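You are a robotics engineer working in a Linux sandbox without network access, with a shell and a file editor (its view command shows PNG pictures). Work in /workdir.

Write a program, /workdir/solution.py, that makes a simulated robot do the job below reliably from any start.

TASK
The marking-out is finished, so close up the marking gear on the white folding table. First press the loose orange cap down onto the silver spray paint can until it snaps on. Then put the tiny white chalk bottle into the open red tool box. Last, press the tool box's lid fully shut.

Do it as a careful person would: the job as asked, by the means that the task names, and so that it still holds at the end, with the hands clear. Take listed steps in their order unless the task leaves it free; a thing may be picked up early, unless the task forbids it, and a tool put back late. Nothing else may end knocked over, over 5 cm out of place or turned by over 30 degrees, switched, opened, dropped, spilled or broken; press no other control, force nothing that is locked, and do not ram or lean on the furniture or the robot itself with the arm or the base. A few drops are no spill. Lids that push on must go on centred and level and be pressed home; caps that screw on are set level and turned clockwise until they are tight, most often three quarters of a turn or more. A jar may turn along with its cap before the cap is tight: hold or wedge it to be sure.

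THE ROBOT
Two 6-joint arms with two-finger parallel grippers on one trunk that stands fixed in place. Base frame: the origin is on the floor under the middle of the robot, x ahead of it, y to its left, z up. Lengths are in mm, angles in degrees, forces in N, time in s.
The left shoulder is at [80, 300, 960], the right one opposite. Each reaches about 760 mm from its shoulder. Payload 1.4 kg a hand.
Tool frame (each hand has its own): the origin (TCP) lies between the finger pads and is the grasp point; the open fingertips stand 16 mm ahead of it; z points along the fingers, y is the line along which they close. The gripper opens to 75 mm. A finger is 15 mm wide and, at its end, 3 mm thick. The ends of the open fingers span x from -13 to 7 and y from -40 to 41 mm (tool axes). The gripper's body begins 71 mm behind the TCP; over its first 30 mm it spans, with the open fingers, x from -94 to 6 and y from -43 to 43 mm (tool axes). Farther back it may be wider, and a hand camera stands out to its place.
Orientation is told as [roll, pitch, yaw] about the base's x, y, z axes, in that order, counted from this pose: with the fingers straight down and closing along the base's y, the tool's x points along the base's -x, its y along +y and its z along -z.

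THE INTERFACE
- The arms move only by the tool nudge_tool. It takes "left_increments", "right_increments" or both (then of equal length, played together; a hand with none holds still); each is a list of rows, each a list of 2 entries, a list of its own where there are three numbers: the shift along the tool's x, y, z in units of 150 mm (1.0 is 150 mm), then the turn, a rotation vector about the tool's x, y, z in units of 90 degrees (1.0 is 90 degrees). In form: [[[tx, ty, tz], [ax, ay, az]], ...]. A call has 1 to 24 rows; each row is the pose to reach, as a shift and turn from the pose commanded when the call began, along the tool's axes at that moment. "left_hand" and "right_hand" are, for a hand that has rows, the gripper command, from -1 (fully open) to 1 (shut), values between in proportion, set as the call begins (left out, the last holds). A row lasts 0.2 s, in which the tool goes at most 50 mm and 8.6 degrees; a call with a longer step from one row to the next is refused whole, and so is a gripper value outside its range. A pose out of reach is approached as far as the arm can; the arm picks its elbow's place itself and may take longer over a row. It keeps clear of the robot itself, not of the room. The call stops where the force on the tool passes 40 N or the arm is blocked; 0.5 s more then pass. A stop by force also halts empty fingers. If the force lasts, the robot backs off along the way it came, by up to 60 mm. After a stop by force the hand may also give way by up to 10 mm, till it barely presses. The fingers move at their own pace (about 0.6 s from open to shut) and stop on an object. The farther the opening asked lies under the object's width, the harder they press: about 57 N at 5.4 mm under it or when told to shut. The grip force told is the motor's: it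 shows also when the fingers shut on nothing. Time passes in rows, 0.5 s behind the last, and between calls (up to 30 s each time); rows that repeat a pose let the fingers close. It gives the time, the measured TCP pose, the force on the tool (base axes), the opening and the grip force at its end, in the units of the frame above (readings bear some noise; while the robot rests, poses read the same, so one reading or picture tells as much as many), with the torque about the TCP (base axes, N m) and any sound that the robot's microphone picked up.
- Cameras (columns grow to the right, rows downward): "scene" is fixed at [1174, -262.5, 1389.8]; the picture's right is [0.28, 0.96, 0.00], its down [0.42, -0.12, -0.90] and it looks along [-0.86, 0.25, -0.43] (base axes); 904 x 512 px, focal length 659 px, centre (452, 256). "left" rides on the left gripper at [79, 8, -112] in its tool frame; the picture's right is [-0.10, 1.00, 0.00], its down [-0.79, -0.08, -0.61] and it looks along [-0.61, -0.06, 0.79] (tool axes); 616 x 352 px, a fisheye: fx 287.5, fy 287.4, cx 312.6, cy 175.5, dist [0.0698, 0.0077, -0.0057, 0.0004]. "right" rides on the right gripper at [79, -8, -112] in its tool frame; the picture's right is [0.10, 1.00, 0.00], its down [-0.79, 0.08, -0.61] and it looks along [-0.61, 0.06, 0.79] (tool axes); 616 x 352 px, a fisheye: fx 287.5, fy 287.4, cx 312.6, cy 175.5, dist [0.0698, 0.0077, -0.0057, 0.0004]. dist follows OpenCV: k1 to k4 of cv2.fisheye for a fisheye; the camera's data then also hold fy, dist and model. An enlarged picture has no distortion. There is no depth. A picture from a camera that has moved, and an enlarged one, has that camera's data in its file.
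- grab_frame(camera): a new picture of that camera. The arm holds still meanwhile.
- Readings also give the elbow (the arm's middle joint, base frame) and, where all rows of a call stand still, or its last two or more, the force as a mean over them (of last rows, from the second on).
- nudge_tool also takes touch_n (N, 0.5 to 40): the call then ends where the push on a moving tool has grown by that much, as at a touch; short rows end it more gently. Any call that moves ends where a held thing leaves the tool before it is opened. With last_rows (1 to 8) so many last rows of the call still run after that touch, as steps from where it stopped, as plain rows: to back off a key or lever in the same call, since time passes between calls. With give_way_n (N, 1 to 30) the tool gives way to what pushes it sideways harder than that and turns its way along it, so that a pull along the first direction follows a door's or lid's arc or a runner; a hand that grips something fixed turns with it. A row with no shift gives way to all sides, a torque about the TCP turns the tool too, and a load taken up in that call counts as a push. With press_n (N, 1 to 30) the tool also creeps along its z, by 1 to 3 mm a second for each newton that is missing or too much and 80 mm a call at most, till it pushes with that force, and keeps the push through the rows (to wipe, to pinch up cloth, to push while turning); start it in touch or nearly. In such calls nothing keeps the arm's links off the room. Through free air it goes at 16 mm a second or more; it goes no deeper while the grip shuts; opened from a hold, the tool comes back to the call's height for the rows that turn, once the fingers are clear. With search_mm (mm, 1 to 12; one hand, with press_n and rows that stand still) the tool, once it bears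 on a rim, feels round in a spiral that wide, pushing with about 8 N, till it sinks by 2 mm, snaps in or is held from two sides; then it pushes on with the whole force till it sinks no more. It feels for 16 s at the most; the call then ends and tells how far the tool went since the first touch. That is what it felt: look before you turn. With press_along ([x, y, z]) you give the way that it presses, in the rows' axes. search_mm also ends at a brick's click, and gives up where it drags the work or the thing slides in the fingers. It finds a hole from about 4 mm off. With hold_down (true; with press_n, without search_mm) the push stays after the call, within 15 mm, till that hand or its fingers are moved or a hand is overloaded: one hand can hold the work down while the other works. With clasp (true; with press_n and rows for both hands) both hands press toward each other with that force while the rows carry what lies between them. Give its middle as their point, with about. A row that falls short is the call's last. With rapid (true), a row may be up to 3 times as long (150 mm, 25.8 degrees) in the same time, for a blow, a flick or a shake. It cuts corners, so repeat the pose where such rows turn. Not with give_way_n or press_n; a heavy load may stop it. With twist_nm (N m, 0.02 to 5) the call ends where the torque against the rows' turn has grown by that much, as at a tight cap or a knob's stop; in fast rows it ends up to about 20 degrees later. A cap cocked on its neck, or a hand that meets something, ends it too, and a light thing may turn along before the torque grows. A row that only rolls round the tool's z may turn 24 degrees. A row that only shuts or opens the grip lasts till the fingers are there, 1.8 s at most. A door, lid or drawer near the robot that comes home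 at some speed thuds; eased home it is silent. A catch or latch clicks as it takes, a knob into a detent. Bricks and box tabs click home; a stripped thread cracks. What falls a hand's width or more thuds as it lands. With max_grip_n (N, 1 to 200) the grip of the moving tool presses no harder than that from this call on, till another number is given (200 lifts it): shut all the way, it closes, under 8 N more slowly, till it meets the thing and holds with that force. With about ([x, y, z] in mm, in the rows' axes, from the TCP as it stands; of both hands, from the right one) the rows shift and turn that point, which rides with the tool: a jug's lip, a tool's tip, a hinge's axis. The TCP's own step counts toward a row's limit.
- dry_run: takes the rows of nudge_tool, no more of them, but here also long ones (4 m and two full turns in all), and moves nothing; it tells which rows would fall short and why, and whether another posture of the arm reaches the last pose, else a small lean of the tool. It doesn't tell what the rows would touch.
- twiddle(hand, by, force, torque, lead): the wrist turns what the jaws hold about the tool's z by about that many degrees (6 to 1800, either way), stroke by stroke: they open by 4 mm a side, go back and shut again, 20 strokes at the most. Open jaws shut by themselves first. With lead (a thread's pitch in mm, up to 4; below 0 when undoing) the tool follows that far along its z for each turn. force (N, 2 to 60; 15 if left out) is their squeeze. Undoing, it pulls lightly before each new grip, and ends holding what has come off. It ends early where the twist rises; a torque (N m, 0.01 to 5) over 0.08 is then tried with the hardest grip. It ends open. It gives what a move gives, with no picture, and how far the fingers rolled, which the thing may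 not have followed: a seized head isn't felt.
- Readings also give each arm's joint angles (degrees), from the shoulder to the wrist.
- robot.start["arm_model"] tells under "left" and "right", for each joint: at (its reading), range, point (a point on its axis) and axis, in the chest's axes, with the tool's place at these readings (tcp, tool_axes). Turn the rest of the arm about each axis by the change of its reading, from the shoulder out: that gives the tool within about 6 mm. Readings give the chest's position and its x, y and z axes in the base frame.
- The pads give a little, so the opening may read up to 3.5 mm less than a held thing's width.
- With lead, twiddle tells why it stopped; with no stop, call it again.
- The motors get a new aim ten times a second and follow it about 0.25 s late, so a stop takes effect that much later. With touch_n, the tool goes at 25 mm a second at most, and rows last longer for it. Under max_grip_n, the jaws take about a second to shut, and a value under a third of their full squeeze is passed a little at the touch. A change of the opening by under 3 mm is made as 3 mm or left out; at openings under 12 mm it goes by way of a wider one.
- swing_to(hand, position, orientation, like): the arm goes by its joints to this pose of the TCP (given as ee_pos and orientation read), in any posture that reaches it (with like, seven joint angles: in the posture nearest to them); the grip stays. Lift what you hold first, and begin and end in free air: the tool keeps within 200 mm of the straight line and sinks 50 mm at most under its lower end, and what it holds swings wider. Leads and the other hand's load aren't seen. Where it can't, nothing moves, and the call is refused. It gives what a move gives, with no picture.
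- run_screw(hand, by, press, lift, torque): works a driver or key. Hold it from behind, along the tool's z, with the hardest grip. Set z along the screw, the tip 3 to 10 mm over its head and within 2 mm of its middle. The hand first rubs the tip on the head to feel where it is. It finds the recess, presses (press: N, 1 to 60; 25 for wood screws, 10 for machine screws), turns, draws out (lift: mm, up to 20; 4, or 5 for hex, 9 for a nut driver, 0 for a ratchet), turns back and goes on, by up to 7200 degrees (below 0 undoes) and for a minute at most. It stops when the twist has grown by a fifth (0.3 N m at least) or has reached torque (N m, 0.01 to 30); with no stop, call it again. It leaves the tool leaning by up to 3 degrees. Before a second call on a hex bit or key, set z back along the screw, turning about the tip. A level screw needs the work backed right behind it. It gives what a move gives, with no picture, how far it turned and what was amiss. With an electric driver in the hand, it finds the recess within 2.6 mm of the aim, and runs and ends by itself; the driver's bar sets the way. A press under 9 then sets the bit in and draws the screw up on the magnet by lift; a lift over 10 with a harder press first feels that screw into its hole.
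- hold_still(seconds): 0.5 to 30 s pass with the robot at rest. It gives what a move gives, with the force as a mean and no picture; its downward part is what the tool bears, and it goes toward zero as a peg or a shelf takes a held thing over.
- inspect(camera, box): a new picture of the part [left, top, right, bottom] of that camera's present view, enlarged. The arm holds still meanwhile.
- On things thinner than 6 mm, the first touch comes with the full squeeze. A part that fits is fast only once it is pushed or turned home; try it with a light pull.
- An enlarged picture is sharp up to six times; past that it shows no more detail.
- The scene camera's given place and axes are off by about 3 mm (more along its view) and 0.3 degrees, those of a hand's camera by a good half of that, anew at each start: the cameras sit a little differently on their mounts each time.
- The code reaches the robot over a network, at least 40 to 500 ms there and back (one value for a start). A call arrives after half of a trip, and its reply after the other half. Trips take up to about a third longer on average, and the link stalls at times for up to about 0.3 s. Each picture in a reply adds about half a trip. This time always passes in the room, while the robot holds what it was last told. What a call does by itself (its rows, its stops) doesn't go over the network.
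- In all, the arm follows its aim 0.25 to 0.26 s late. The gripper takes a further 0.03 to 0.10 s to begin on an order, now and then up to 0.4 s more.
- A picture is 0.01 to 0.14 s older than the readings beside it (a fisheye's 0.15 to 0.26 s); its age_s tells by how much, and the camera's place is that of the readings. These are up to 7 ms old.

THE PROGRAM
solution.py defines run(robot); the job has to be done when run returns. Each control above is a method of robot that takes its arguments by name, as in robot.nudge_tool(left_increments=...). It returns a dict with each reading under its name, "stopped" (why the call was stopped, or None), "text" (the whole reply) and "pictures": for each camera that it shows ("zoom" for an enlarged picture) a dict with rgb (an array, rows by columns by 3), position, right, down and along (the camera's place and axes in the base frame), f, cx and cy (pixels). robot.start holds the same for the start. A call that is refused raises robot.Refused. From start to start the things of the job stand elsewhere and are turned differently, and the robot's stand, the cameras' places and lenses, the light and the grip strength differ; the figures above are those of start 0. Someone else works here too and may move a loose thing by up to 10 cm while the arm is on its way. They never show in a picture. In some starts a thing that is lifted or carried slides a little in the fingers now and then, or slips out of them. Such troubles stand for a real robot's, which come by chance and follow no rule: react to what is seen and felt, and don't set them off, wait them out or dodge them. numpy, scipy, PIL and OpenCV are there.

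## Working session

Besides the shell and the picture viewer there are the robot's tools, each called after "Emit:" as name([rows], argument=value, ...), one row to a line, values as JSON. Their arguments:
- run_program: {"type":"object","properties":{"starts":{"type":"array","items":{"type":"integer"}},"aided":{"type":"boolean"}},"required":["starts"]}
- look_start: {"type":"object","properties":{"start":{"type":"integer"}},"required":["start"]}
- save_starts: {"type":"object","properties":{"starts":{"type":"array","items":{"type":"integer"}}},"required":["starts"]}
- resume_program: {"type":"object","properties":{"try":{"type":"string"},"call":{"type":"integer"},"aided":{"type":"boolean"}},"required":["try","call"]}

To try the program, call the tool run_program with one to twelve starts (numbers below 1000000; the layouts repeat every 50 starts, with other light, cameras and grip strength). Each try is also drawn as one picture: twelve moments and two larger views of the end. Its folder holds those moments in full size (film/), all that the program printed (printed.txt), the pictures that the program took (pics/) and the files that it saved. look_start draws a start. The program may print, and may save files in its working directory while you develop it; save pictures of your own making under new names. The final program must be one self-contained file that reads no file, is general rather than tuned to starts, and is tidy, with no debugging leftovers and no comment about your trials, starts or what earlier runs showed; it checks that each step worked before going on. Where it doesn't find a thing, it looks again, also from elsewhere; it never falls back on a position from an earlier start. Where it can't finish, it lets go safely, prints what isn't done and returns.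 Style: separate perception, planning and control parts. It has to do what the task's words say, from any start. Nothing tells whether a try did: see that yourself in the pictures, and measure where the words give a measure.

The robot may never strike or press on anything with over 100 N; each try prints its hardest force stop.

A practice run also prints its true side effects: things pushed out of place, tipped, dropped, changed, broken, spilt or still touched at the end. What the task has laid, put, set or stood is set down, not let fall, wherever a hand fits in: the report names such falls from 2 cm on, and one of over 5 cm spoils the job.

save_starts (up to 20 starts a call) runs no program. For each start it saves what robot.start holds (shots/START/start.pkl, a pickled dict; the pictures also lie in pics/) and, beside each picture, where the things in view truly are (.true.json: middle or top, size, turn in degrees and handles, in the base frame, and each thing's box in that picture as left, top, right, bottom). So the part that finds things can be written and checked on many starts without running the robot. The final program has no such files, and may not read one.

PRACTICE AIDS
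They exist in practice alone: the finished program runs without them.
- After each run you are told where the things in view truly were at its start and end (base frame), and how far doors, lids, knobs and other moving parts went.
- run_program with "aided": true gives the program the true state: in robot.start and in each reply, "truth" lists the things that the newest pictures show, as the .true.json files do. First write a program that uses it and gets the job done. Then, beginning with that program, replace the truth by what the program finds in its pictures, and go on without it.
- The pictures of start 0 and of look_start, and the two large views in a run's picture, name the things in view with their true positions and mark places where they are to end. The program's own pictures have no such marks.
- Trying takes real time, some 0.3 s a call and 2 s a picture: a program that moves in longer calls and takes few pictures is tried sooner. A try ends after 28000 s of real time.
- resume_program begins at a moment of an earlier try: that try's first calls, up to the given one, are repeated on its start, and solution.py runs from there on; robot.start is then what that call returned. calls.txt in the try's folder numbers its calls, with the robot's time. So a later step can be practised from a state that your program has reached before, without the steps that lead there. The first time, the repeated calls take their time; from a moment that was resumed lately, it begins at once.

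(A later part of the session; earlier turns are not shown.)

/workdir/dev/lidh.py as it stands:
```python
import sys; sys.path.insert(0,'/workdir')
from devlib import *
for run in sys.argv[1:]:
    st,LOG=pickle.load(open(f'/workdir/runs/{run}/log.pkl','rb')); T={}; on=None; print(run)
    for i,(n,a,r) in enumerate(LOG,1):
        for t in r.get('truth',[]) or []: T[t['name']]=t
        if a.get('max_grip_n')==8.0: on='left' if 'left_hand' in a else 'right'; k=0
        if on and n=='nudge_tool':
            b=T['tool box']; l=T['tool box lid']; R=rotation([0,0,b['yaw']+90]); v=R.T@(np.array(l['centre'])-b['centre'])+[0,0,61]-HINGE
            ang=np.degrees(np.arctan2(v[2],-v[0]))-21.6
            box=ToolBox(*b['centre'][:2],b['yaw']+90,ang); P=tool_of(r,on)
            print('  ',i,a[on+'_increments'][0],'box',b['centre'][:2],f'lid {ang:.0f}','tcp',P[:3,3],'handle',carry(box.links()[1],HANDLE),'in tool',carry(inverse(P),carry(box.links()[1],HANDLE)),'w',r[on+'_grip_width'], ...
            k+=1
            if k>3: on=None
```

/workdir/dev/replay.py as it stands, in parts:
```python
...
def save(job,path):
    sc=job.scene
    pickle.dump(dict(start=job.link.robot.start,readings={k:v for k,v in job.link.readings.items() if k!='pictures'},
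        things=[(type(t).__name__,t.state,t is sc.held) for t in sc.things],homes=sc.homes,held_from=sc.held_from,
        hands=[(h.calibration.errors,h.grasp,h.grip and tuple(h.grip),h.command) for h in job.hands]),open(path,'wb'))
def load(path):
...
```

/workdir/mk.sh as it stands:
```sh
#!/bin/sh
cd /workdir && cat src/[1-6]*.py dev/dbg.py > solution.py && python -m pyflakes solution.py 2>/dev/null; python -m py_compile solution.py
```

View /tmp/x.png

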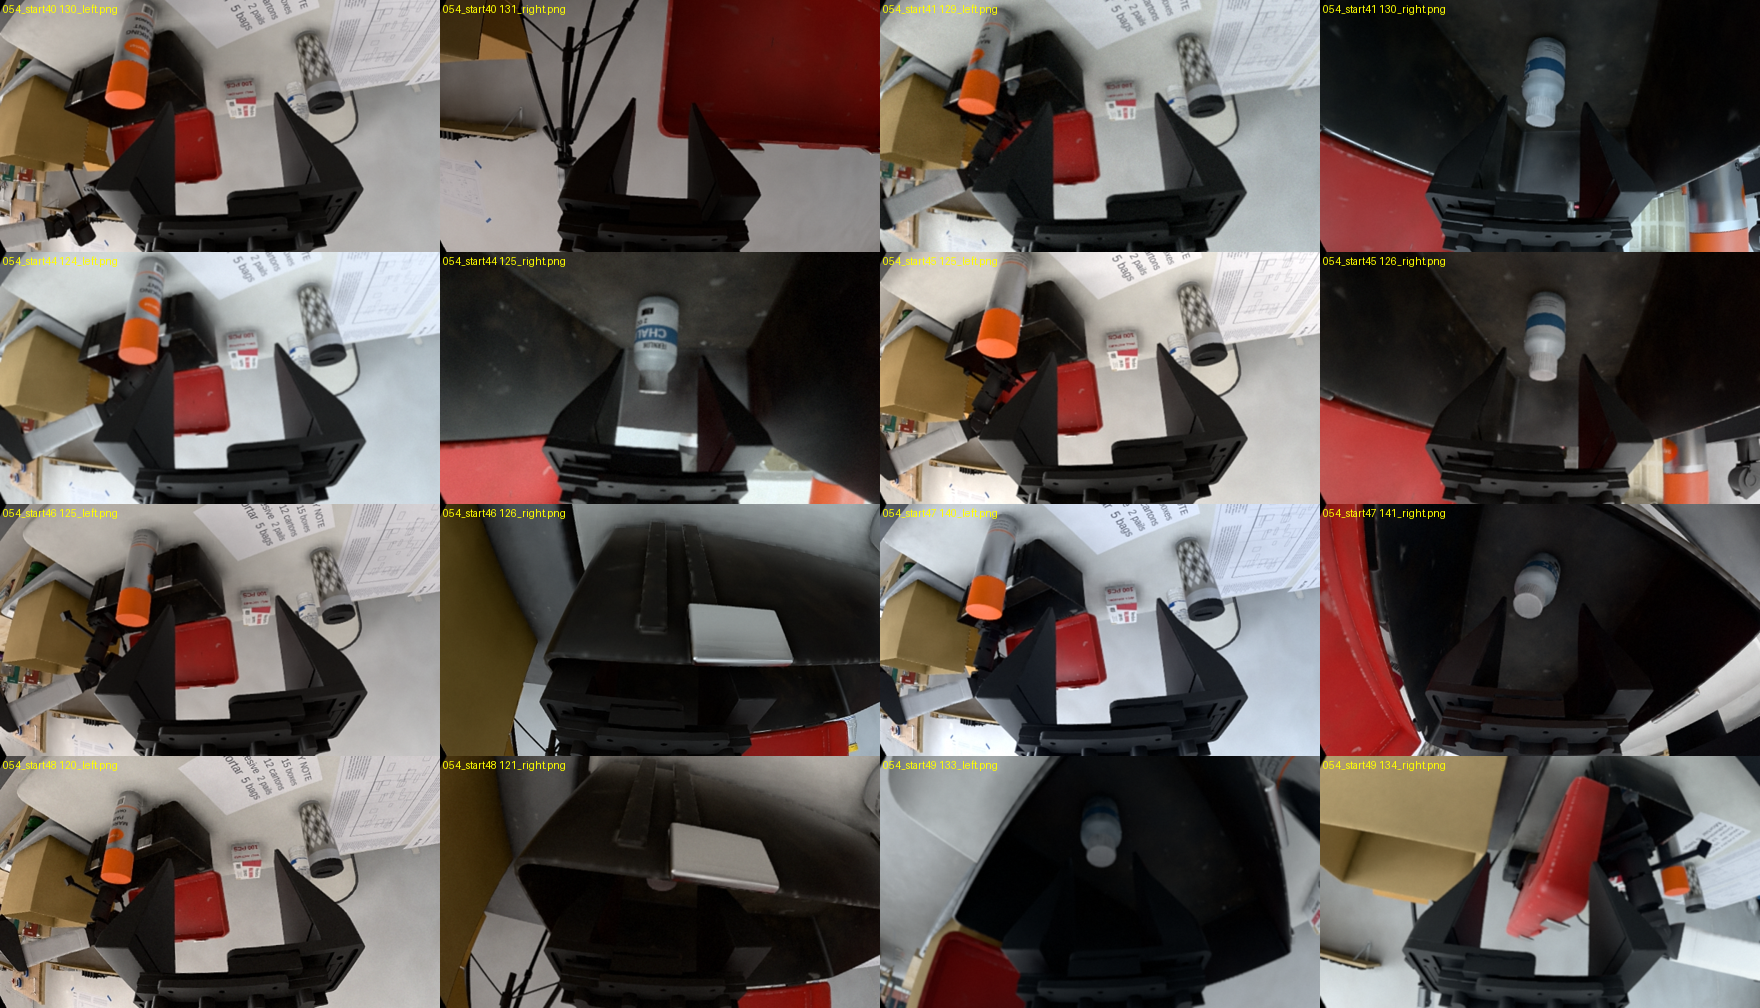

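View /tmp/y.png

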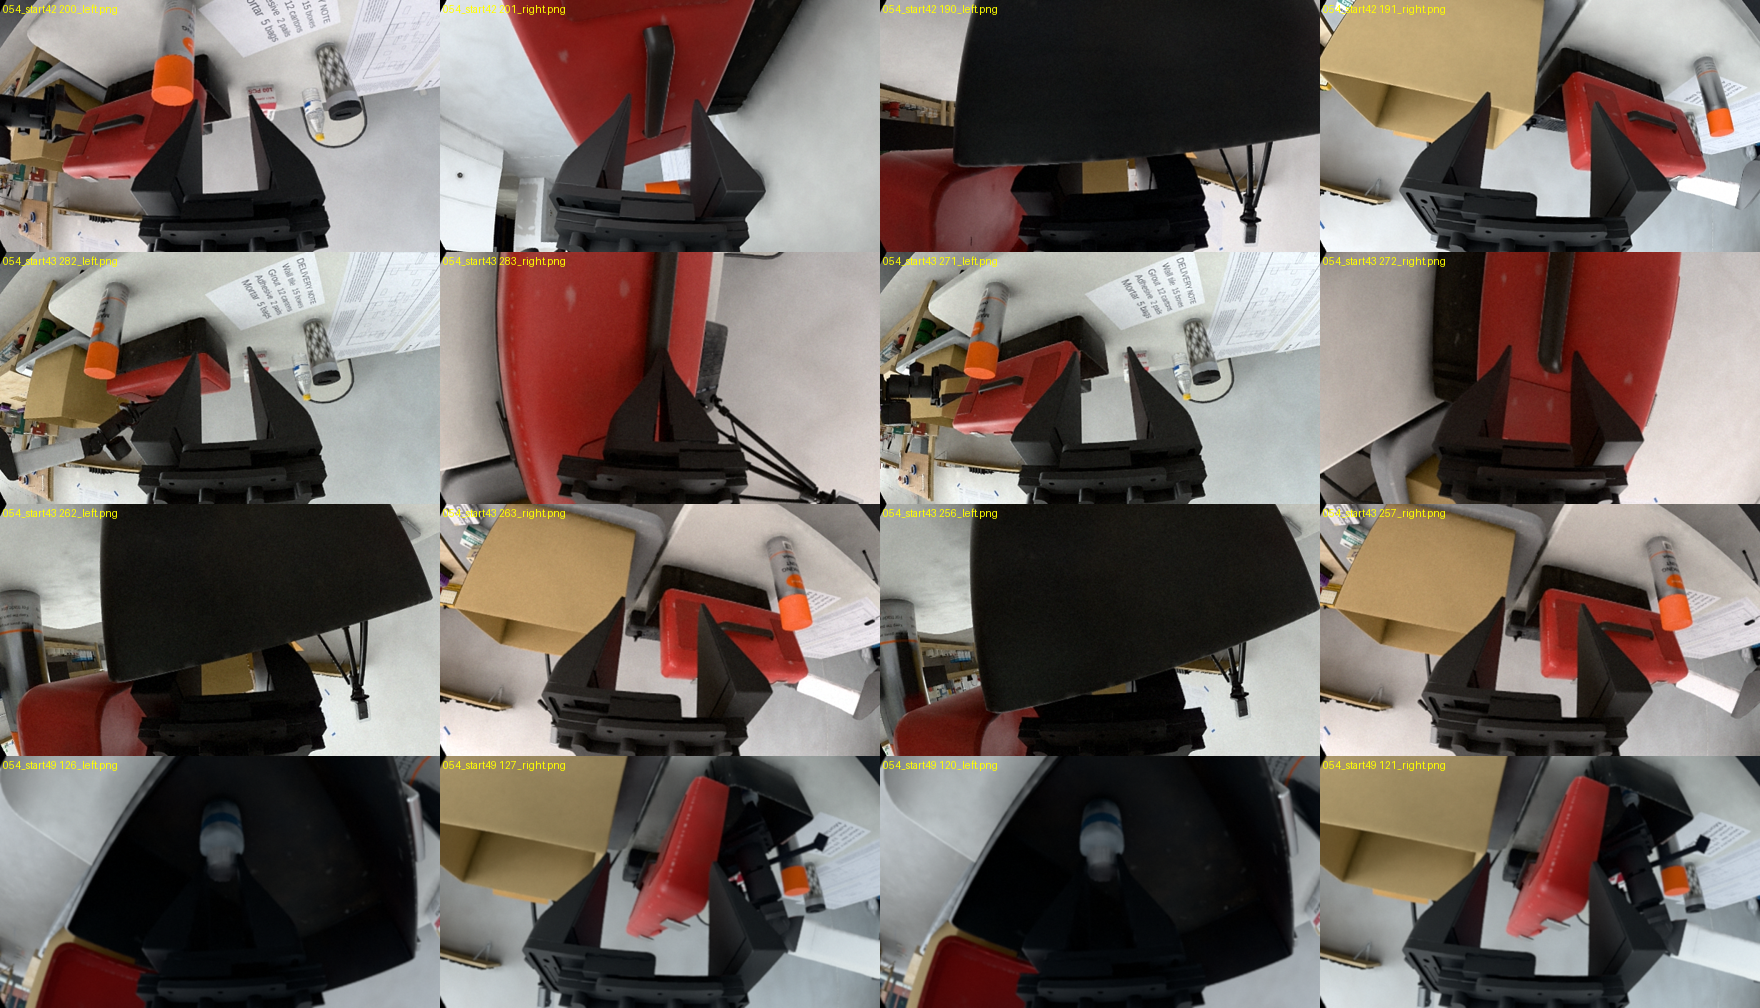

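```bash
cd /workdir; python - <<'EOF'
import glob,os
from PIL import Image,ImageDraw
def pics(s,cam): return sorted(glob.glob(f'runs/054_start{s}/pics/*_{cam}.png'))
rows=[]
for s,cam,ks in ((40,'right',(-9,-8,-7,-5)),(46,'right',(-9,-8,-7,-5)),(48,'right',(-9,-8,-7,-5)),(42,'left',(-11,-10,-9,-8)),(43,'left',(-19,-18,-17,-16))):
    rows.append([pics(s,cam)[k] for k in ks])
S=Image.new('RGB',(1760,252*len(rows)))
for j,r in enumerate(rows):
    for i,f in enumerate(r):
        im=Image.open(f).convert('RGB').resize((440,252)).point(lambda v:int(255*(v/255)**0.6)); ImageDraw.Draw(im).text((3,3),f[5:],fill=(255,255,0)); S.paste(im,(440*i,252*j))
S.save('/tmp/x.png')
EOF
ls runs/054_start43/film
```

```text
00_0s.png
01_49s.png
02_69s.png
03_103s.png
04_133s.png
05_169s.png
06_200s.png
07_308s.png
08_363s.png
09_483s.png
10_572s.png
11_701s.png
```

View /tmp/x.png

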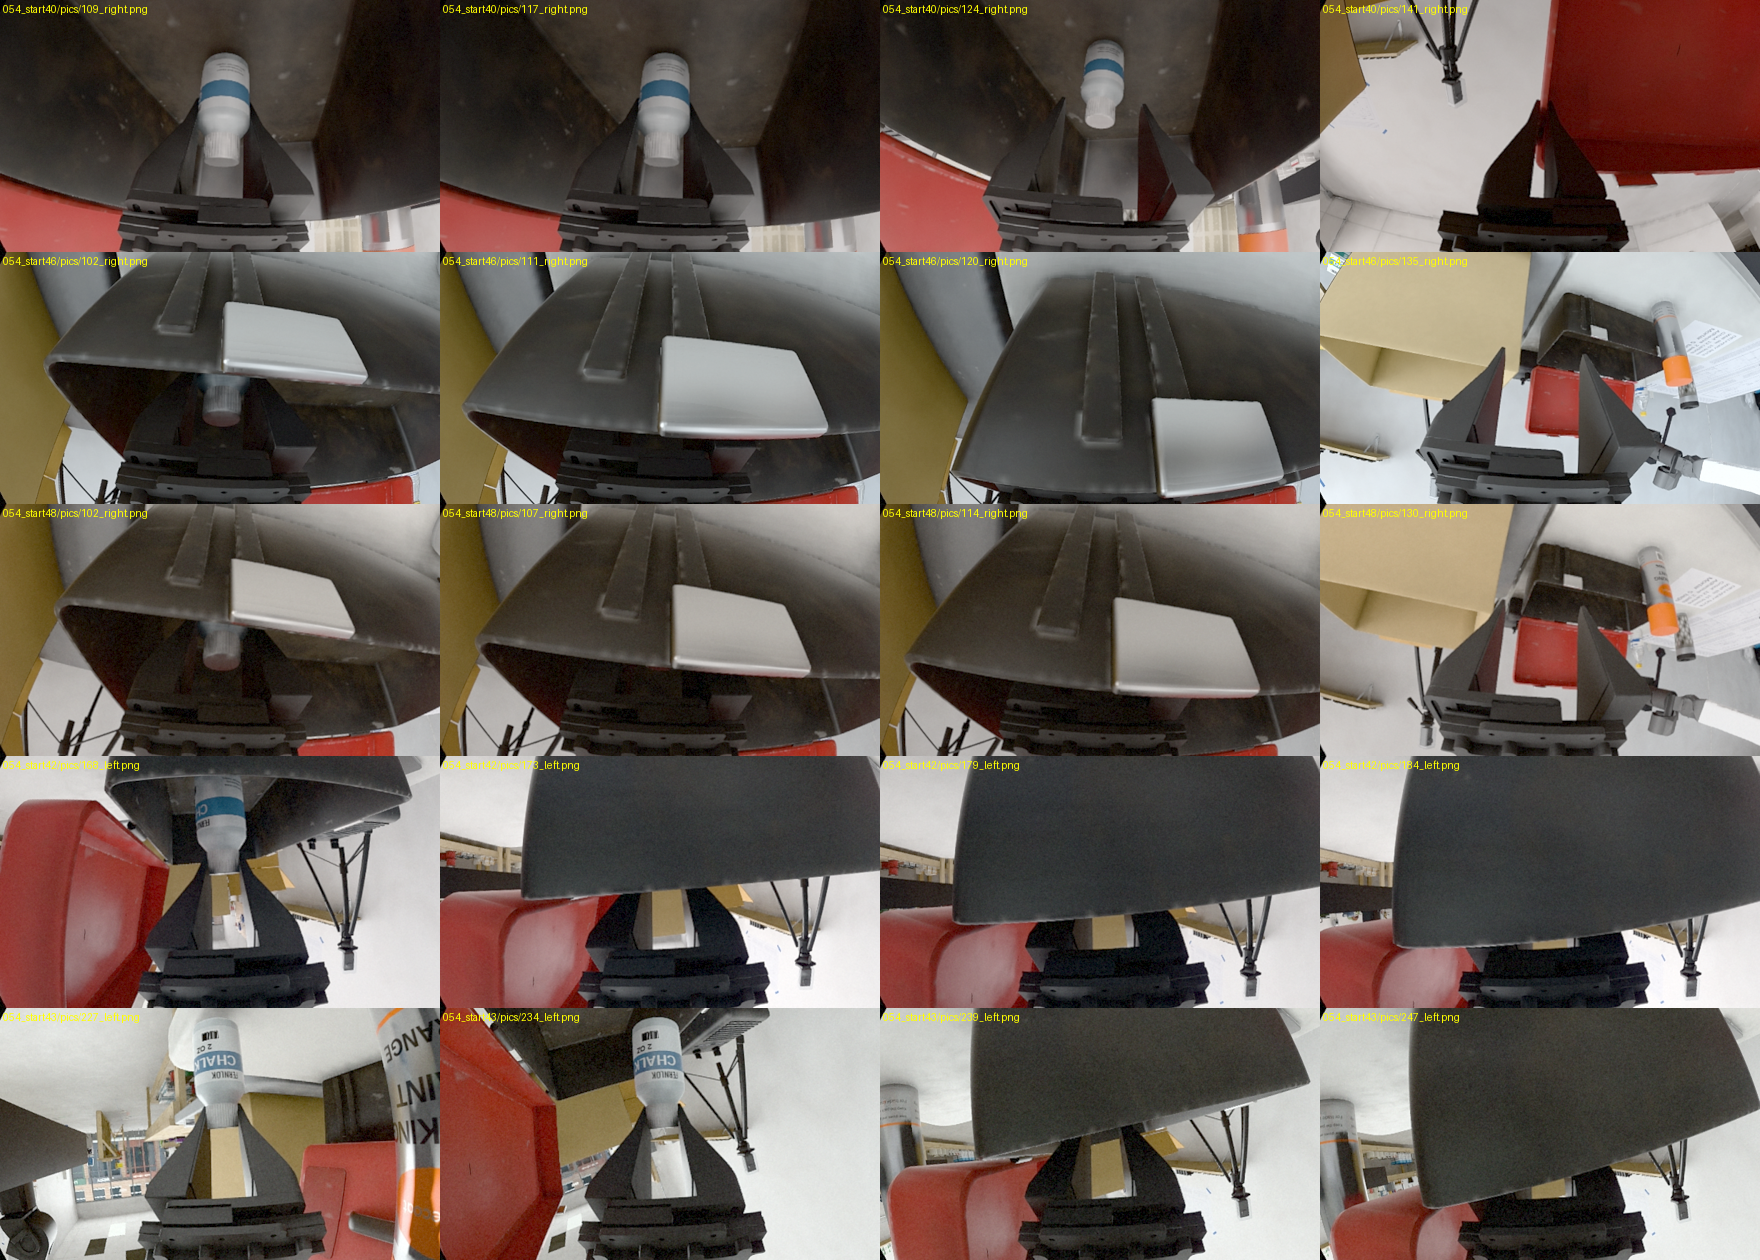

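View /workdir/runs/054_start43/film.png

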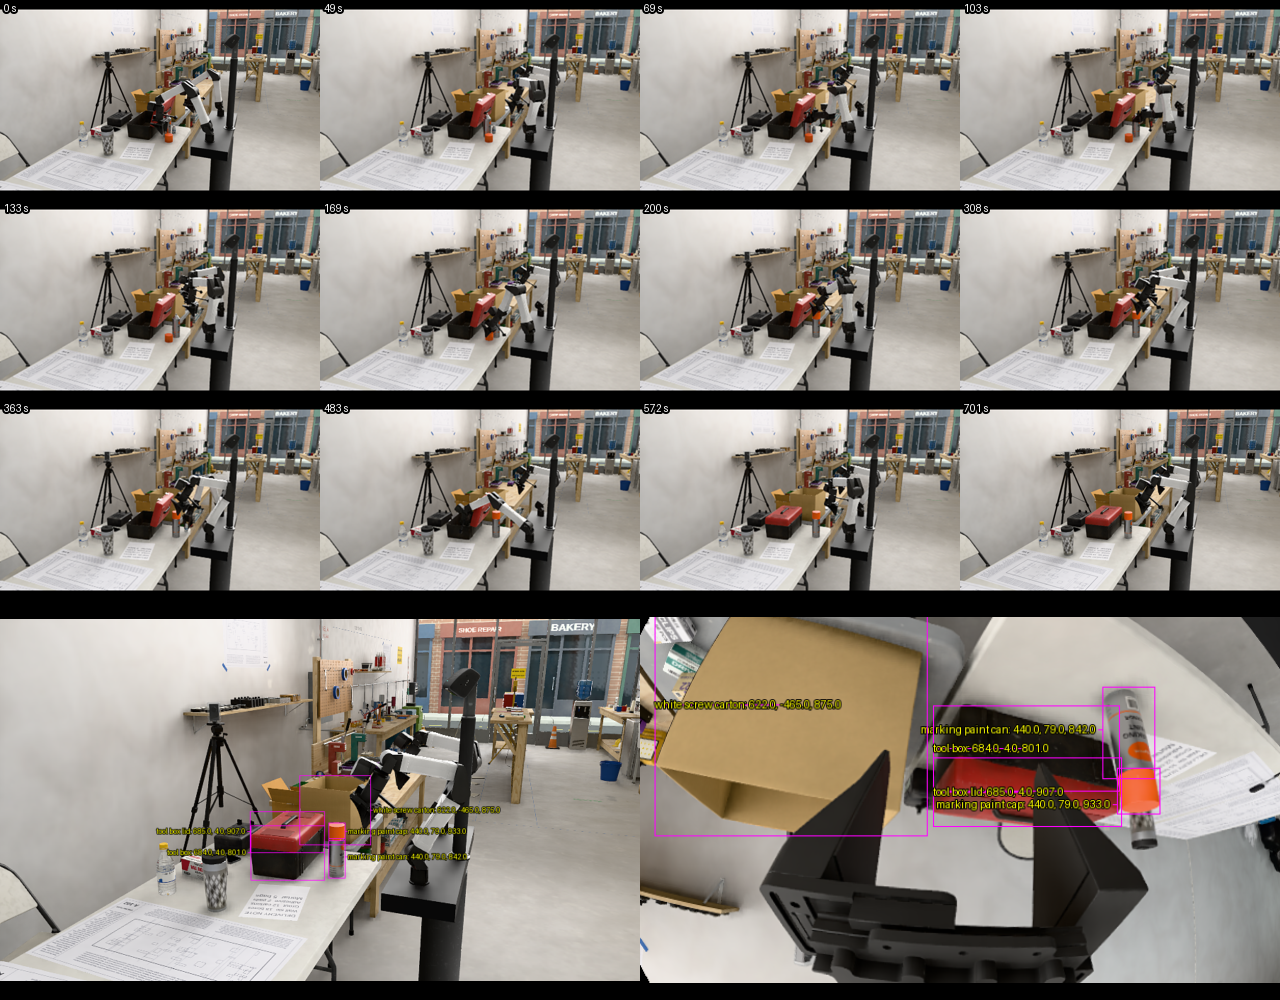

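```bash
cd /workdir; cp solution.py solution_run054.py; ./mk.sh
```

```text
(no output)
```

Emit:
run_program(starts=[43,93,143,92,142,49], aided=true)

```text
start 43: the program ran to its end; ended at 628 s after 285 calls; force stops 0; side effects: tool box was pushed out of place; picture: runs/055_start43/film.png
truly, at the start (base frame, mm): marking paint can middle [453.0, 65.0, 842.0], turned -78.0 degrees; chalk bottle middle [420.0, -24.0, 777.0], turned -144.0 degrees; tool box middle [666.0, -2.0, 801.0], turned 90.0 degrees; tool box lid middle [491.0, -4.0, 957.0], turned to 105.0 degrees (shut 0.0, open 105.0); marking paint cap middle [410.0, 150.0, 768.0], turned 0.0 degrees; delivery note middle [570.0, 390.0, 740.0], its own corners [[496.0, 231.0, 740.0], [702.0, 275.0, 740.0], [644.0, 549.0, 740.0], [438.0, 505.0, 740.0]], 100% lying open; white screw carton middle [622.0, -465.0, 875.0], turned -4.0 degrees; travel mug lid middle [750.0, 515.0, 938.0], turned 0.0 degrees; travel mug middle [750.0, 515.0, 833.0], turned 0.0 degrees
truly, at the end (base frame, mm): marking paint can middle [443.0, 82.0, 842.0], turned -77.0 degrees; tool box middle [709.0, 25.0, 801.0], turned 97.0 degrees; tool box lid middle [710.0, 25.0, 907.0], turned to -0.0 degrees (shut 0.0, open 105.0); marking paint cap middle [443.0, 82.0, 933.0], turned 1.0 degrees; white screw carton middle [622.0, -465.0, 875.0], turned -4.0 degrees
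truly, parts that move: tool box lid turns from 0 (shut) to 105 (open) degrees: 105 at the start, -0 to 105 on the way, -0 at the end; site radio volume dial turns from 0 (shut) to 120 (open) degrees: 0 at the start, 0 to 0 on the way, 0 at the end; site radio tuning dial turns from 0 (shut) to 180 (open) degrees: 0 at the start, 0 to 0 on the way, 0 at the end
stow_bottle: the right hand is held up by something
shut_lid: the right hand was stopped: stopped in row 16 (right hand): the held thing left the tool; the commanded pose is now the measured one

start 93: the program ran to its end; ended at 648 s after 336 calls; force stops 0; side effects: none; picture: runs/055_start93/film.png
truly, at the start (base frame, mm): marking paint can middle [453.0, 65.0, 842.0], turned -78.0 degrees; chalk bottle middle [420.0, -24.0, 777.0], turned -144.0 degrees; tool box middle [666.0, -2.0, 801.0], turned 90.0 degrees; tool box lid middle [491.0, -4.0, 957.0], turned to 105.0 degrees (shut 0.0, open 105.0); marking paint cap middle [410.0, 150.0, 768.0], turned 0.0 degrees; delivery note middle [570.0, 390.0, 740.0], its own corners [[496.0, 231.0, 740.0], [702.0, 275.0, 740.0], [644.0, 549.0, 740.0], [438.0, 505.0, 740.0]], 100% lying open; white screw carton middle [622.0, -465.0, 875.0], turned -4.0 degrees; travel mug lid middle [750.0, 515.0, 938.0], turned 0.0 degrees; travel mug middle [750.0, 515.0, 833.0], turned 0.0 degrees
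truly, at the end (base frame, mm): marking paint can middle [442.0, 79.0, 842.0], turned -75.0 degrees; tool box middle [683.0, 5.0, 801.0], turned 90.0 degrees; tool box lid middle [684.0, 5.0, 907.0], turned to -0.0 degrees (shut 0.0, open 105.0); marking paint cap middle [442.0, 79.0, 933.0], turned 31.0 degrees; white screw carton middle [622.0, -465.0, 875.0], turned -4.0 degrees
truly, parts that move: tool box lid turns from 0 (shut) to 105 (open) degrees: 105 at the start, -0 to 105 on the way, -0 at the end; site radio volume dial turns from 0 (shut) to 120 (open) degrees: 0 at the start, 0 to 0 on the way, 0 at the end; site radio tuning dial turns from 0 (shut) to 180 (open) degrees: 0 at the start, 0 to 0 on the way, 0 at the end
cap_can: the left hand was stopped: stopped in row 7 (left hand): the held thing left the tool; the commanded pose is now the measured one
cap_can: the left hand was stopped: stopped in row 2 (left hand): the held thing left the tool; the commanded pose is now the measured one
shut_lid: the right hand was stopped: stopped in row 13 (right hand): the held thing left the tool; the commanded pose is now the measured one

start 143: the program ran to its end; ended at 522 s after 310 calls; force stops 0; side effects: none; picture: runs/055_start143/film.png
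truly, at the start (base frame, mm): marking paint can middle [453.0, 65.0, 842.0], turned -78.0 degrees; chalk bottle middle [420.0, -24.0, 777.0], turned -144.0 degrees; tool box middle [666.0, -2.0, 801.0], turned 90.0 degrees; tool box lid middle [491.0, -4.0, 957.0], turned to 105.0 degrees (shut 0.0, open 105.0); marking paint cap middle [410.0, 150.0, 768.0], turned 0.0 degrees; delivery note middle [570.0, 390.0, 740.0], its own corners [[496.0, 231.0, 740.0], [702.0, 275.0, 740.0], [644.0, 549.0, 740.0], [438.0, 505.0, 740.0]], 100% lying open; white screw carton middle [622.0, -465.0, 875.0], turned -4.0 degrees; travel mug lid middle [750.0, 515.0, 938.0], turned 0.0 degrees; travel mug middle [750.0, 515.0, 833.0], turned 0.0 degrees
truly, at the end (base frame, mm): marking paint can middle [425.0, 70.0, 842.0], turned -68.0 degrees; tool box middle [686.0, 6.0, 801.0], turned 94.0 degrees; tool box lid middle [687.0, 6.0, 907.0], turned to -0.0 degrees (shut 0.0, open 105.0); marking paint cap middle [425.0, 70.0, 933.0], turned -15.0 degrees; white screw carton middle [622.0, -465.0, 875.0], turned -4.0 degrees
truly, parts that move: tool box lid turns from 0 (shut) to 105 (open) degrees: 105 at the start, -0 to 105 on the way, -0 at the end; site radio volume dial turns from 0 (shut) to 120 (open) degrees: 0 at the start, 0 to 0 on the way, 0 at the end; site radio tuning dial turns from 0 (shut) to 180 (open) degrees: 0 at the start, 0 to 0 on the way, 0 at the end
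shut_lid: the right hand was stopped: stopped in row 11 (right hand): the held thing left the tool; the commanded pose is now the measured one

start 92: the program ran to its end; ended at 400 s after 231 calls; force stops 0; side effects: none; picture: runs/055_start92/film.png
truly, at the start (base frame, mm): marking paint can middle [403.0, 171.0, 842.0], turned 176.0 degrees; chalk bottle middle [441.0, 93.0, 777.0], turned -20.0 degrees; tool box middle [630.0, -9.0, 801.0], turned 89.0 degrees; tool box lid middle [455.0, -5.0, 957.0], turned to 105.0 degrees (shut 0.0, open 105.0); marking paint cap middle [310.0, 150.0, 768.0], turned 0.0 degrees; white screw carton middle [522.0, -465.0, 875.0], turned -4.0 degrees; delivery note middle [470.0, 390.0, 740.0], its own corners [[396.0, 231.0, 740.0], [602.0, 275.0, 740.0], [544.0, 549.0, 740.0], [338.0, 505.0, 740.0]], 100% lying open; ceiling clip box middle [414.0, -756.0, 752.0], turned 10.0 degrees
truly, at the end (base frame, mm): marking paint can middle [375.0, 200.0, 842.0], turned 176.0 degrees; tool box middle [628.0, -10.0, 801.0], turned 87.0 degrees; tool box lid middle [629.0, -10.0, 907.0], turned to -0.0 degrees (shut 0.0, open 105.0); marking paint cap middle [375.0, 200.0, 933.0], turned -29.0 degrees; white screw carton middle [522.0, -465.0, 875.0], turned -4.0 degrees; delivery note middle [470.0, 390.0, 740.0], its own corners [[396.0, 231.0, 740.0], [602.0, 275.0, 740.0], [544.0, 549.0, 740.0], [338.0, 505.0, 740.0]], 100% lying open
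truly, parts that move: tool box lid turns from 0 (shut) to 105 (open) degrees: 105 at the start, -0 to 105 on the way, -0 at the end; site radio volume dial turns from 0 (shut) to 120 (open) degrees: 0 at the start, 0 to 0 on the way, 0 at the end; site radio tuning dial turns from 0 (shut) to 180 (open) degrees: 0 at the start, 0 to 0 on the way, 0 at the end; orange carton back flap turns from 0 (shut) to 200 (open) degrees: 118 at the start, 118 to 118 on the way, 118 at the end
cap_can: the right hand cannot reach its aim

start 142: the program ran to its end; ended at 442 s after 247 calls; force stops 0; side effects: none; picture: runs/055_start142/film.png
truly, at the start (base frame, mm): marking paint can middle [403.0, 171.0, 842.0], turned 176.0 degrees; chalk bottle middle [441.0, 93.0, 777.0], turned -20.0 degrees; tool box middle [630.0, -9.0, 801.0], turned 89.0 degrees; tool box lid middle [455.0, -5.0, 957.0], turned to 105.0 degrees (shut 0.0, open 105.0); marking paint cap middle [310.0, 150.0, 768.0], turned 0.0 degrees; white screw carton middle [522.0, -465.0, 875.0], turned -4.0 degrees; delivery note middle [470.0, 390.0, 740.0], its own corners [[396.0, 231.0, 740.0], [602.0, 275.0, 740.0], [544.0, 549.0, 740.0], [338.0, 505.0, 740.0]], 100% lying open; travel mug lid middle [650.0, 515.0, 938.0], turned 0.0 degrees; ceiling clip box middle [414.0, -756.0, 752.0], turned 10.0 degrees
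truly, at the end (base frame, mm): marking paint can middle [373.0, 199.0, 842.0], turned -179.0 degrees; tool box middle [643.0, -6.0, 801.0], turned 90.0 degrees; tool box lid middle [644.0, -6.0, 907.0], turned to -0.0 degrees (shut 0.0, open 105.0); marking paint cap middle [373.0, 199.0, 933.0], turned -22.0 degrees; white screw carton middle [522.0, -465.0, 875.0], turned -4.0 degrees; delivery note middle [470.0, 390.0, 740.0], its own corners [[396.0, 231.0, 740.0], [602.0, 275.0, 740.0], [544.0, 549.0, 740.0], [338.0, 505.0, 740.0]], 100% lying open
truly, parts that move: tool box lid turns from 0 (shut) to 105 (open) degrees: 105 at the start, -0 to 105 on the way, -0 at the end; site radio volume dial turns from 0 (shut) to 120 (open) degrees: 0 at the start, 0 to 0 on the way, 0 at the end; site radio tuning dial turns from 0 (shut) to 180 (open) degrees: 0 at the start, 0 to 0 on the way, 0 at the end; orange carton back flap turns from 0 (shut) to 200 (open) degrees: 118 at the start, 118 to 118 on the way, 118 at the end
cap_can: the right hand cannot reach its aim
shut_lid: the right hand was stopped: stopped in row 15 (right hand): the held thing left the tool; the commanded pose is now the measured one

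start 49: the program ran to its end; ended at 310 s after 161 calls; force stops 0; side effects: none; picture: runs/055_start49/film.png
truly, at the start (base frame, mm): marking paint can middle [441.0, 102.0, 842.0], turned 94.0 degrees; chalk bottle middle [261.0, -66.0, 777.0], turned 14.0 degrees; tool box middle [503.0, -71.0, 801.0], turned -175.0 degrees; tool box lid middle [517.0, -245.0, 957.0], turned to 105.0 degrees (shut 0.0, open 105.0); white screw carton middle [472.0, -515.0, 875.0], turned -4.0 degrees; delivery note middle [420.0, 340.0, 740.0], its own corners [[346.0, 181.0, 740.0], [552.0, 225.0, 740.0], [494.0, 499.0, 740.0], [288.0, 455.0, 740.0]], 100% lying open; marking paint cap middle [260.0, 100.0, 768.0], turned 0.0 degrees; travel mug lid middle [600.0, 465.0, 938.0], turned 0.0 degrees; travel mug middle [600.0, 465.0, 833.0], turned 0.0 degrees
truly, at the end (base frame, mm): marking paint can middle [441.0, 102.0, 842.0], turned 94.0 degrees; tool box middle [504.0, -70.0, 801.0], turned -176.0 degrees; tool box lid middle [504.0, -69.0, 907.0], turned to -0.0 degrees (shut 0.0, open 105.0); marking paint cap middle [441.0, 102.0, 933.0], turned 60.0 degrees; white screw carton middle [472.0, -515.0, 875.0], turned -4.0 degrees; delivery note middle [420.0, 340.0, 740.0], its own corners [[346.0, 181.0, 740.0], [552.0, 225.0, 740.0], [494.0, 499.0, 740.0], [288.0, 455.0, 740.0]], 100% lying open; travel mug lid middle [600.0, 465.0, 938.0], turned 0.0 degrees; travel mug middle [600.0, 465.0, 833.0], turned 0.0 degrees
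truly, parts that move: tool box lid turns from 0 (shut) to 105 (open) degrees: 105 at the start, -0 to 105 on the way, -0 at the end; site radio volume dial turns from 0 (shut) to 120 (open) degrees: 0 at the start, 0 to 0 on the way, 0 at the end
stow_bottle: the left hand was stopped: stopped in row 4 (left hand): the held thing left the tool; the commanded pose is now the measured one
```

```bash
cd /workdir; cat > dev/boxtr.py <<'EOF'
import pickle,sys,numpy as np
for run in sys.argv[1:]:
    st,LOG=pickle.load(open(f'/workdir/runs/{run}/log.pkl','rb')); last=None; print(run); lm=None
    for i,(n,arg,r) in enumerate(LOG,1):
        if n=='nudge_tool':
            h='left' if 'left_increments' in arg else 'right'; lm=(i,h,arg[h+'_increments'][0],r[h+'_ee_pos'],r[h+'_grip_width'],r[h+'_ft_force'],r['stopped'] and r['stopped'][15:60])
        for t in r.get('truth',[]) or []:
            if t['name']=='tool box':
                c=np.r_[t['centre'][:2],t['yaw']]
                if last is None or np.abs(c-last).max()>1.5: print('  ',i,c,lm); last=c
EOF
python dev/boxtr.py 055_start43 055_start93 055_start143 055_start92 055_start142; python dev/lidh.py 055_start43 055_start93 055_start143 055_start92 055_start142 | cut -c1-220
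```

```text
055_start43
   1 [666.  -2.  90.] (1, 'left', 7, [397.6, 298.8, 1004.5], 74.9, [1.7, 1.0, -2.1], None)
   113 [670.   1.  91.] (113, 'right', 2, [420.6, -85.5, 886.1], 55.1, [-4.5, -4.3, 6.9], None)
   117 [693.  17.  97.] (117, 'right', 4, [466.4, -58.4, 889.8], 55.1, [-9.5, -0.5, 8.5], None)
   195 [695.  18.  97.] (195, 'right', 1, [491.8, -43.2, 961.0], 44.8, [-6.8, -3.3, 2.4], None)
   198 [697.  19.  97.] (198, 'right', 1, [492.1, -43.5, 959.2], 22.0, [-3.3, -1.8, 1.8], None)
   199 [710.  25.  97.] (199, 'right', 24, [607.0, -24.8, 1003.7], 22.0, [-6.4, -1.5, -0.6], None)
055_start93
   1 [666.  -2.  90.] (1, 'left', 7, [397.3, 299.4, 1004.7], 74.9, [-1.7, -1.2, -2.9], None)
   32 [668.  -1.  90.] (32, 'left', 13, [335.9, 234.3, 1000.4], 74.9, [0.2, -0.5, -2.3], None)
   250 [670.   0.  89.] (250, 'right', 1, [457.9, -36.0, 959.8], 22.0, [-4.3, -2.9, 1.3], None)
   251 [683.   5.  90.] (251, 'right', 24, [580.2, -32.3, 1003.5], 22.0, [-5.4, -1.4, -1.2], None)
055_start143
   1 [666.  -2.  90.] (1, 'left', 7, [397.3, 298.1, 1004.2], 75.0, [-0.4, -0.2, -2.6], None)
   117 [669.  -1.  92.] (117, 'right', 3, [406.6, -77.8, 828.0], 55.0, [-5.3, 0.0, 2.1], None)
   118 [671.  -1.  92.] (118, 'right', 1, [410.2, -78.3, 825.1], 55.0, [-5.0, 0.3, 1.6], None)
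   122 [675.   1.  93.] (122, 'right', 5, [412.9, -52.3, 807.0], 55.0, [-4.4, -2.7, 2.5], None)
   223 [677.   2.  93.] (223, 'right', 1, [469.1, -48.7, 962.4], 44.8, [-7.5, -3.6, 1.6], None)
   225 [686.   6.  94.] (225, 'right', 24, [597.0, -35.9, 1002.3], 22.3, [-4.3, -1.7, -0.8], None)
055_start92
   1 [630.  -9.  89.] (1, 'left', 7, [202.2, 136.6, 1008.3], 75.0, [3.1, -3.1, 3.6], None)
   200 [633.  -8.  89.] (200, 'right', 1, [427.1, -44.4, 950.3], 21.8, [-3.8, 0.1, 0.0], None)
   201 [643.  -6.  90.] (201, 'right', 24, [553.2, -46.4, 993.8], 22.4, [-3.5, -2.6, 1.6], None)
   202 [628. -10.  87.] (202, 'right', 14, [619.3, -46.5, 942.7], 18.8, [-10.3, -7.2, -2.4], None)
055_start142
   1 [630.  -9.  89.] (1, 'left', 8, [267.0, 230.8, 1006.5], 75.0, [3.9, -0.9, 4.0], None)
   206 [634.  -8.  89.] (206, 'right', 1, [428.8, -42.6, 950.1], 21.8, [-4.9, -2.0, 1.2], None)
   207 [644.  -6.  90.] (207, 'right', 24, [548.2, -45.8, 994.9], 22.1, [-5.1, -2.8, -3.9], None)
055_start43
   198 1 box [697.0, 19.0] lid 105 tcp [492.1 -43.5 959.2] handle [497.   -5.6 948.5] in tool [ 30.5 -10.2  23.2] w 22.0 F [-3.3, -1.8, 1.8] False
   199 24 box [710.0, 25.0] lid 55 tcp [ 607.   -24.8 1003.7] handle [608.1  12.5 991.5] in tool [30.5 -7.3 23.7] w 22.0 F [-6.4, -1.5, -0.6] False
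   200 17 box [709.0, 25.0] lid 0 tcp [685.3 -11.2 967.2] handle [708.6  25.  935.5] in tool [16.5 -6.  50.5] w 0.0 F [1.5, -0.4, 0.0] True
   204 1 box [709.0, 25.0] lid 0 tcp [685.3 -11.3 967. ] handle [708.6  25.  935.5] in tool [16.6 -5.8 50.4] w 44.5 F [3.3, 0.3, 1.5] False
055_start93
   250 1 box [670.0, 0.0] lid 105 tcp [457.9 -36.  959.8] handle [468.    3.5 948.1] in tool [ 32.7 -11.2  24.6] w 22.0 F [-4.3, -2.9, 1.3] False
   251 24 box [683.0, 5.0] lid 52 tcp [ 580.2  -32.3 1003.5] handle [585.6   5.  991.3] in tool [31.  -7.7 23.4] w 22.0 F [-5.4, -1.4, -1.2] False
   252 16 box [683.0, 5.0] lid 0 tcp [649.5 -28.  975.4] handle [682.6   5.  935.5] in tool [13.3 -9.6 59.2] w 4.5 F [1.9, 2.3, 0.7] True
   256 1 box [683.0, 5.0] lid 0 tcp [649.3 -27.6 975.5] handle [682.6   5.  935.5] in tool [12.8 -9.5 59.3] w 44.8 F [-0.3, 0.2, -0.8] False
055_start143
   224 1 box [678.0, 2.0] lid 105 tcp [468.7 -47.8 959.7] handle [476.1  -8.6 947.9] in tool [ 31.7 -11.   24.6] w 22.0 F [-5.5, -2.5, 0.6] False
   225 24 box [686.0, 6.0] lid 47 tcp [ 597.   -35.9 1002.3] handle [601.5   0.1 989.8] in tool [29.  -6.9 24.2] w 22.3 F [-4.3, -1.7, -0.8] False
   226 15 box [686.0, 6.0] lid 0 tcp [651.4 -28.7 979.6] handle [685.6   6.  935.5] in tool [ 10.7 -11.   63.9] w 0.0 F [0.6, 0.7, 0.2] True
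   230 1 box [686.0, 6.0] lid 0 tcp [651.4 -28.5 979.5] handle [685.6   6.  935.5] in tool [ 10.5 -10.9  63.7] w 44.6 F [-0.6, 0.6, 0.3] False
055_start92
   200 1 box [633.0, -8.0] lid 105 tcp [427.1 -44.4 950.3] handle [431.   -4.5 948. ] in tool [-36.9   1.3  16. ] w 21.8 F [-3.8, 0.1, 0.0] False
   201 24 box [643.0, -6.0] lid 50 tcp [553.2 -46.4 993.8] handle [551.5  -6.  990.8] in tool [-38.7   3.2  11.7] w 22.4 F [-3.5, -2.6, 1.6] False
   202 14 box [628.0, -10.0] lid 0 tcp [619.3 -46.5 942.7] handle [627.6 -10.  935.5] in tool [-32.3  -1.1  20.2] w 18.8 F [-10.3, -7.2, -2.4] False
   203 1 box [628.0, -10.0] lid 0 tcp [625.5 -46.3 950.9] handle [627.6 -10.  935.5] in tool [-31.8   9.8  21.3] w 44.8 F [1.2, 1.2, 0.2] False
055_start142
   206 1 box [634.0, -8.0] lid 105 tcp [428.8 -42.6 950.1] handle [432.6  -4.5 948.7] in tool [-35.2   0.4  15.2] w 21.8 F [-4.9, -2.0, 1.2] False
   207 24 box [644.0, -6.0] lid 52 tcp [548.2 -45.8 994.9] handle [546.6  -6.  991.3] in tool [-38.    3.5  12.1] w 22.1 F [-5.1, -2.8, -3.9] False
   208 15 box [643.0, -6.0] lid 0 tcp [621.3 -43.9 956.3] handle [642.6  -6.  935.5] in tool [-27.7   0.8  39.4] w 0.0 F [1.1, 1.4, 0.5] True
   212 1 box [643.0, -6.0] lid 0 tcp [621.  -43.3 956.3] handle [642.6  -6.  935.5] in tool [-27.1   0.6  39.5] w 44.5 F [0.8, 0.5, -0.8] False
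```

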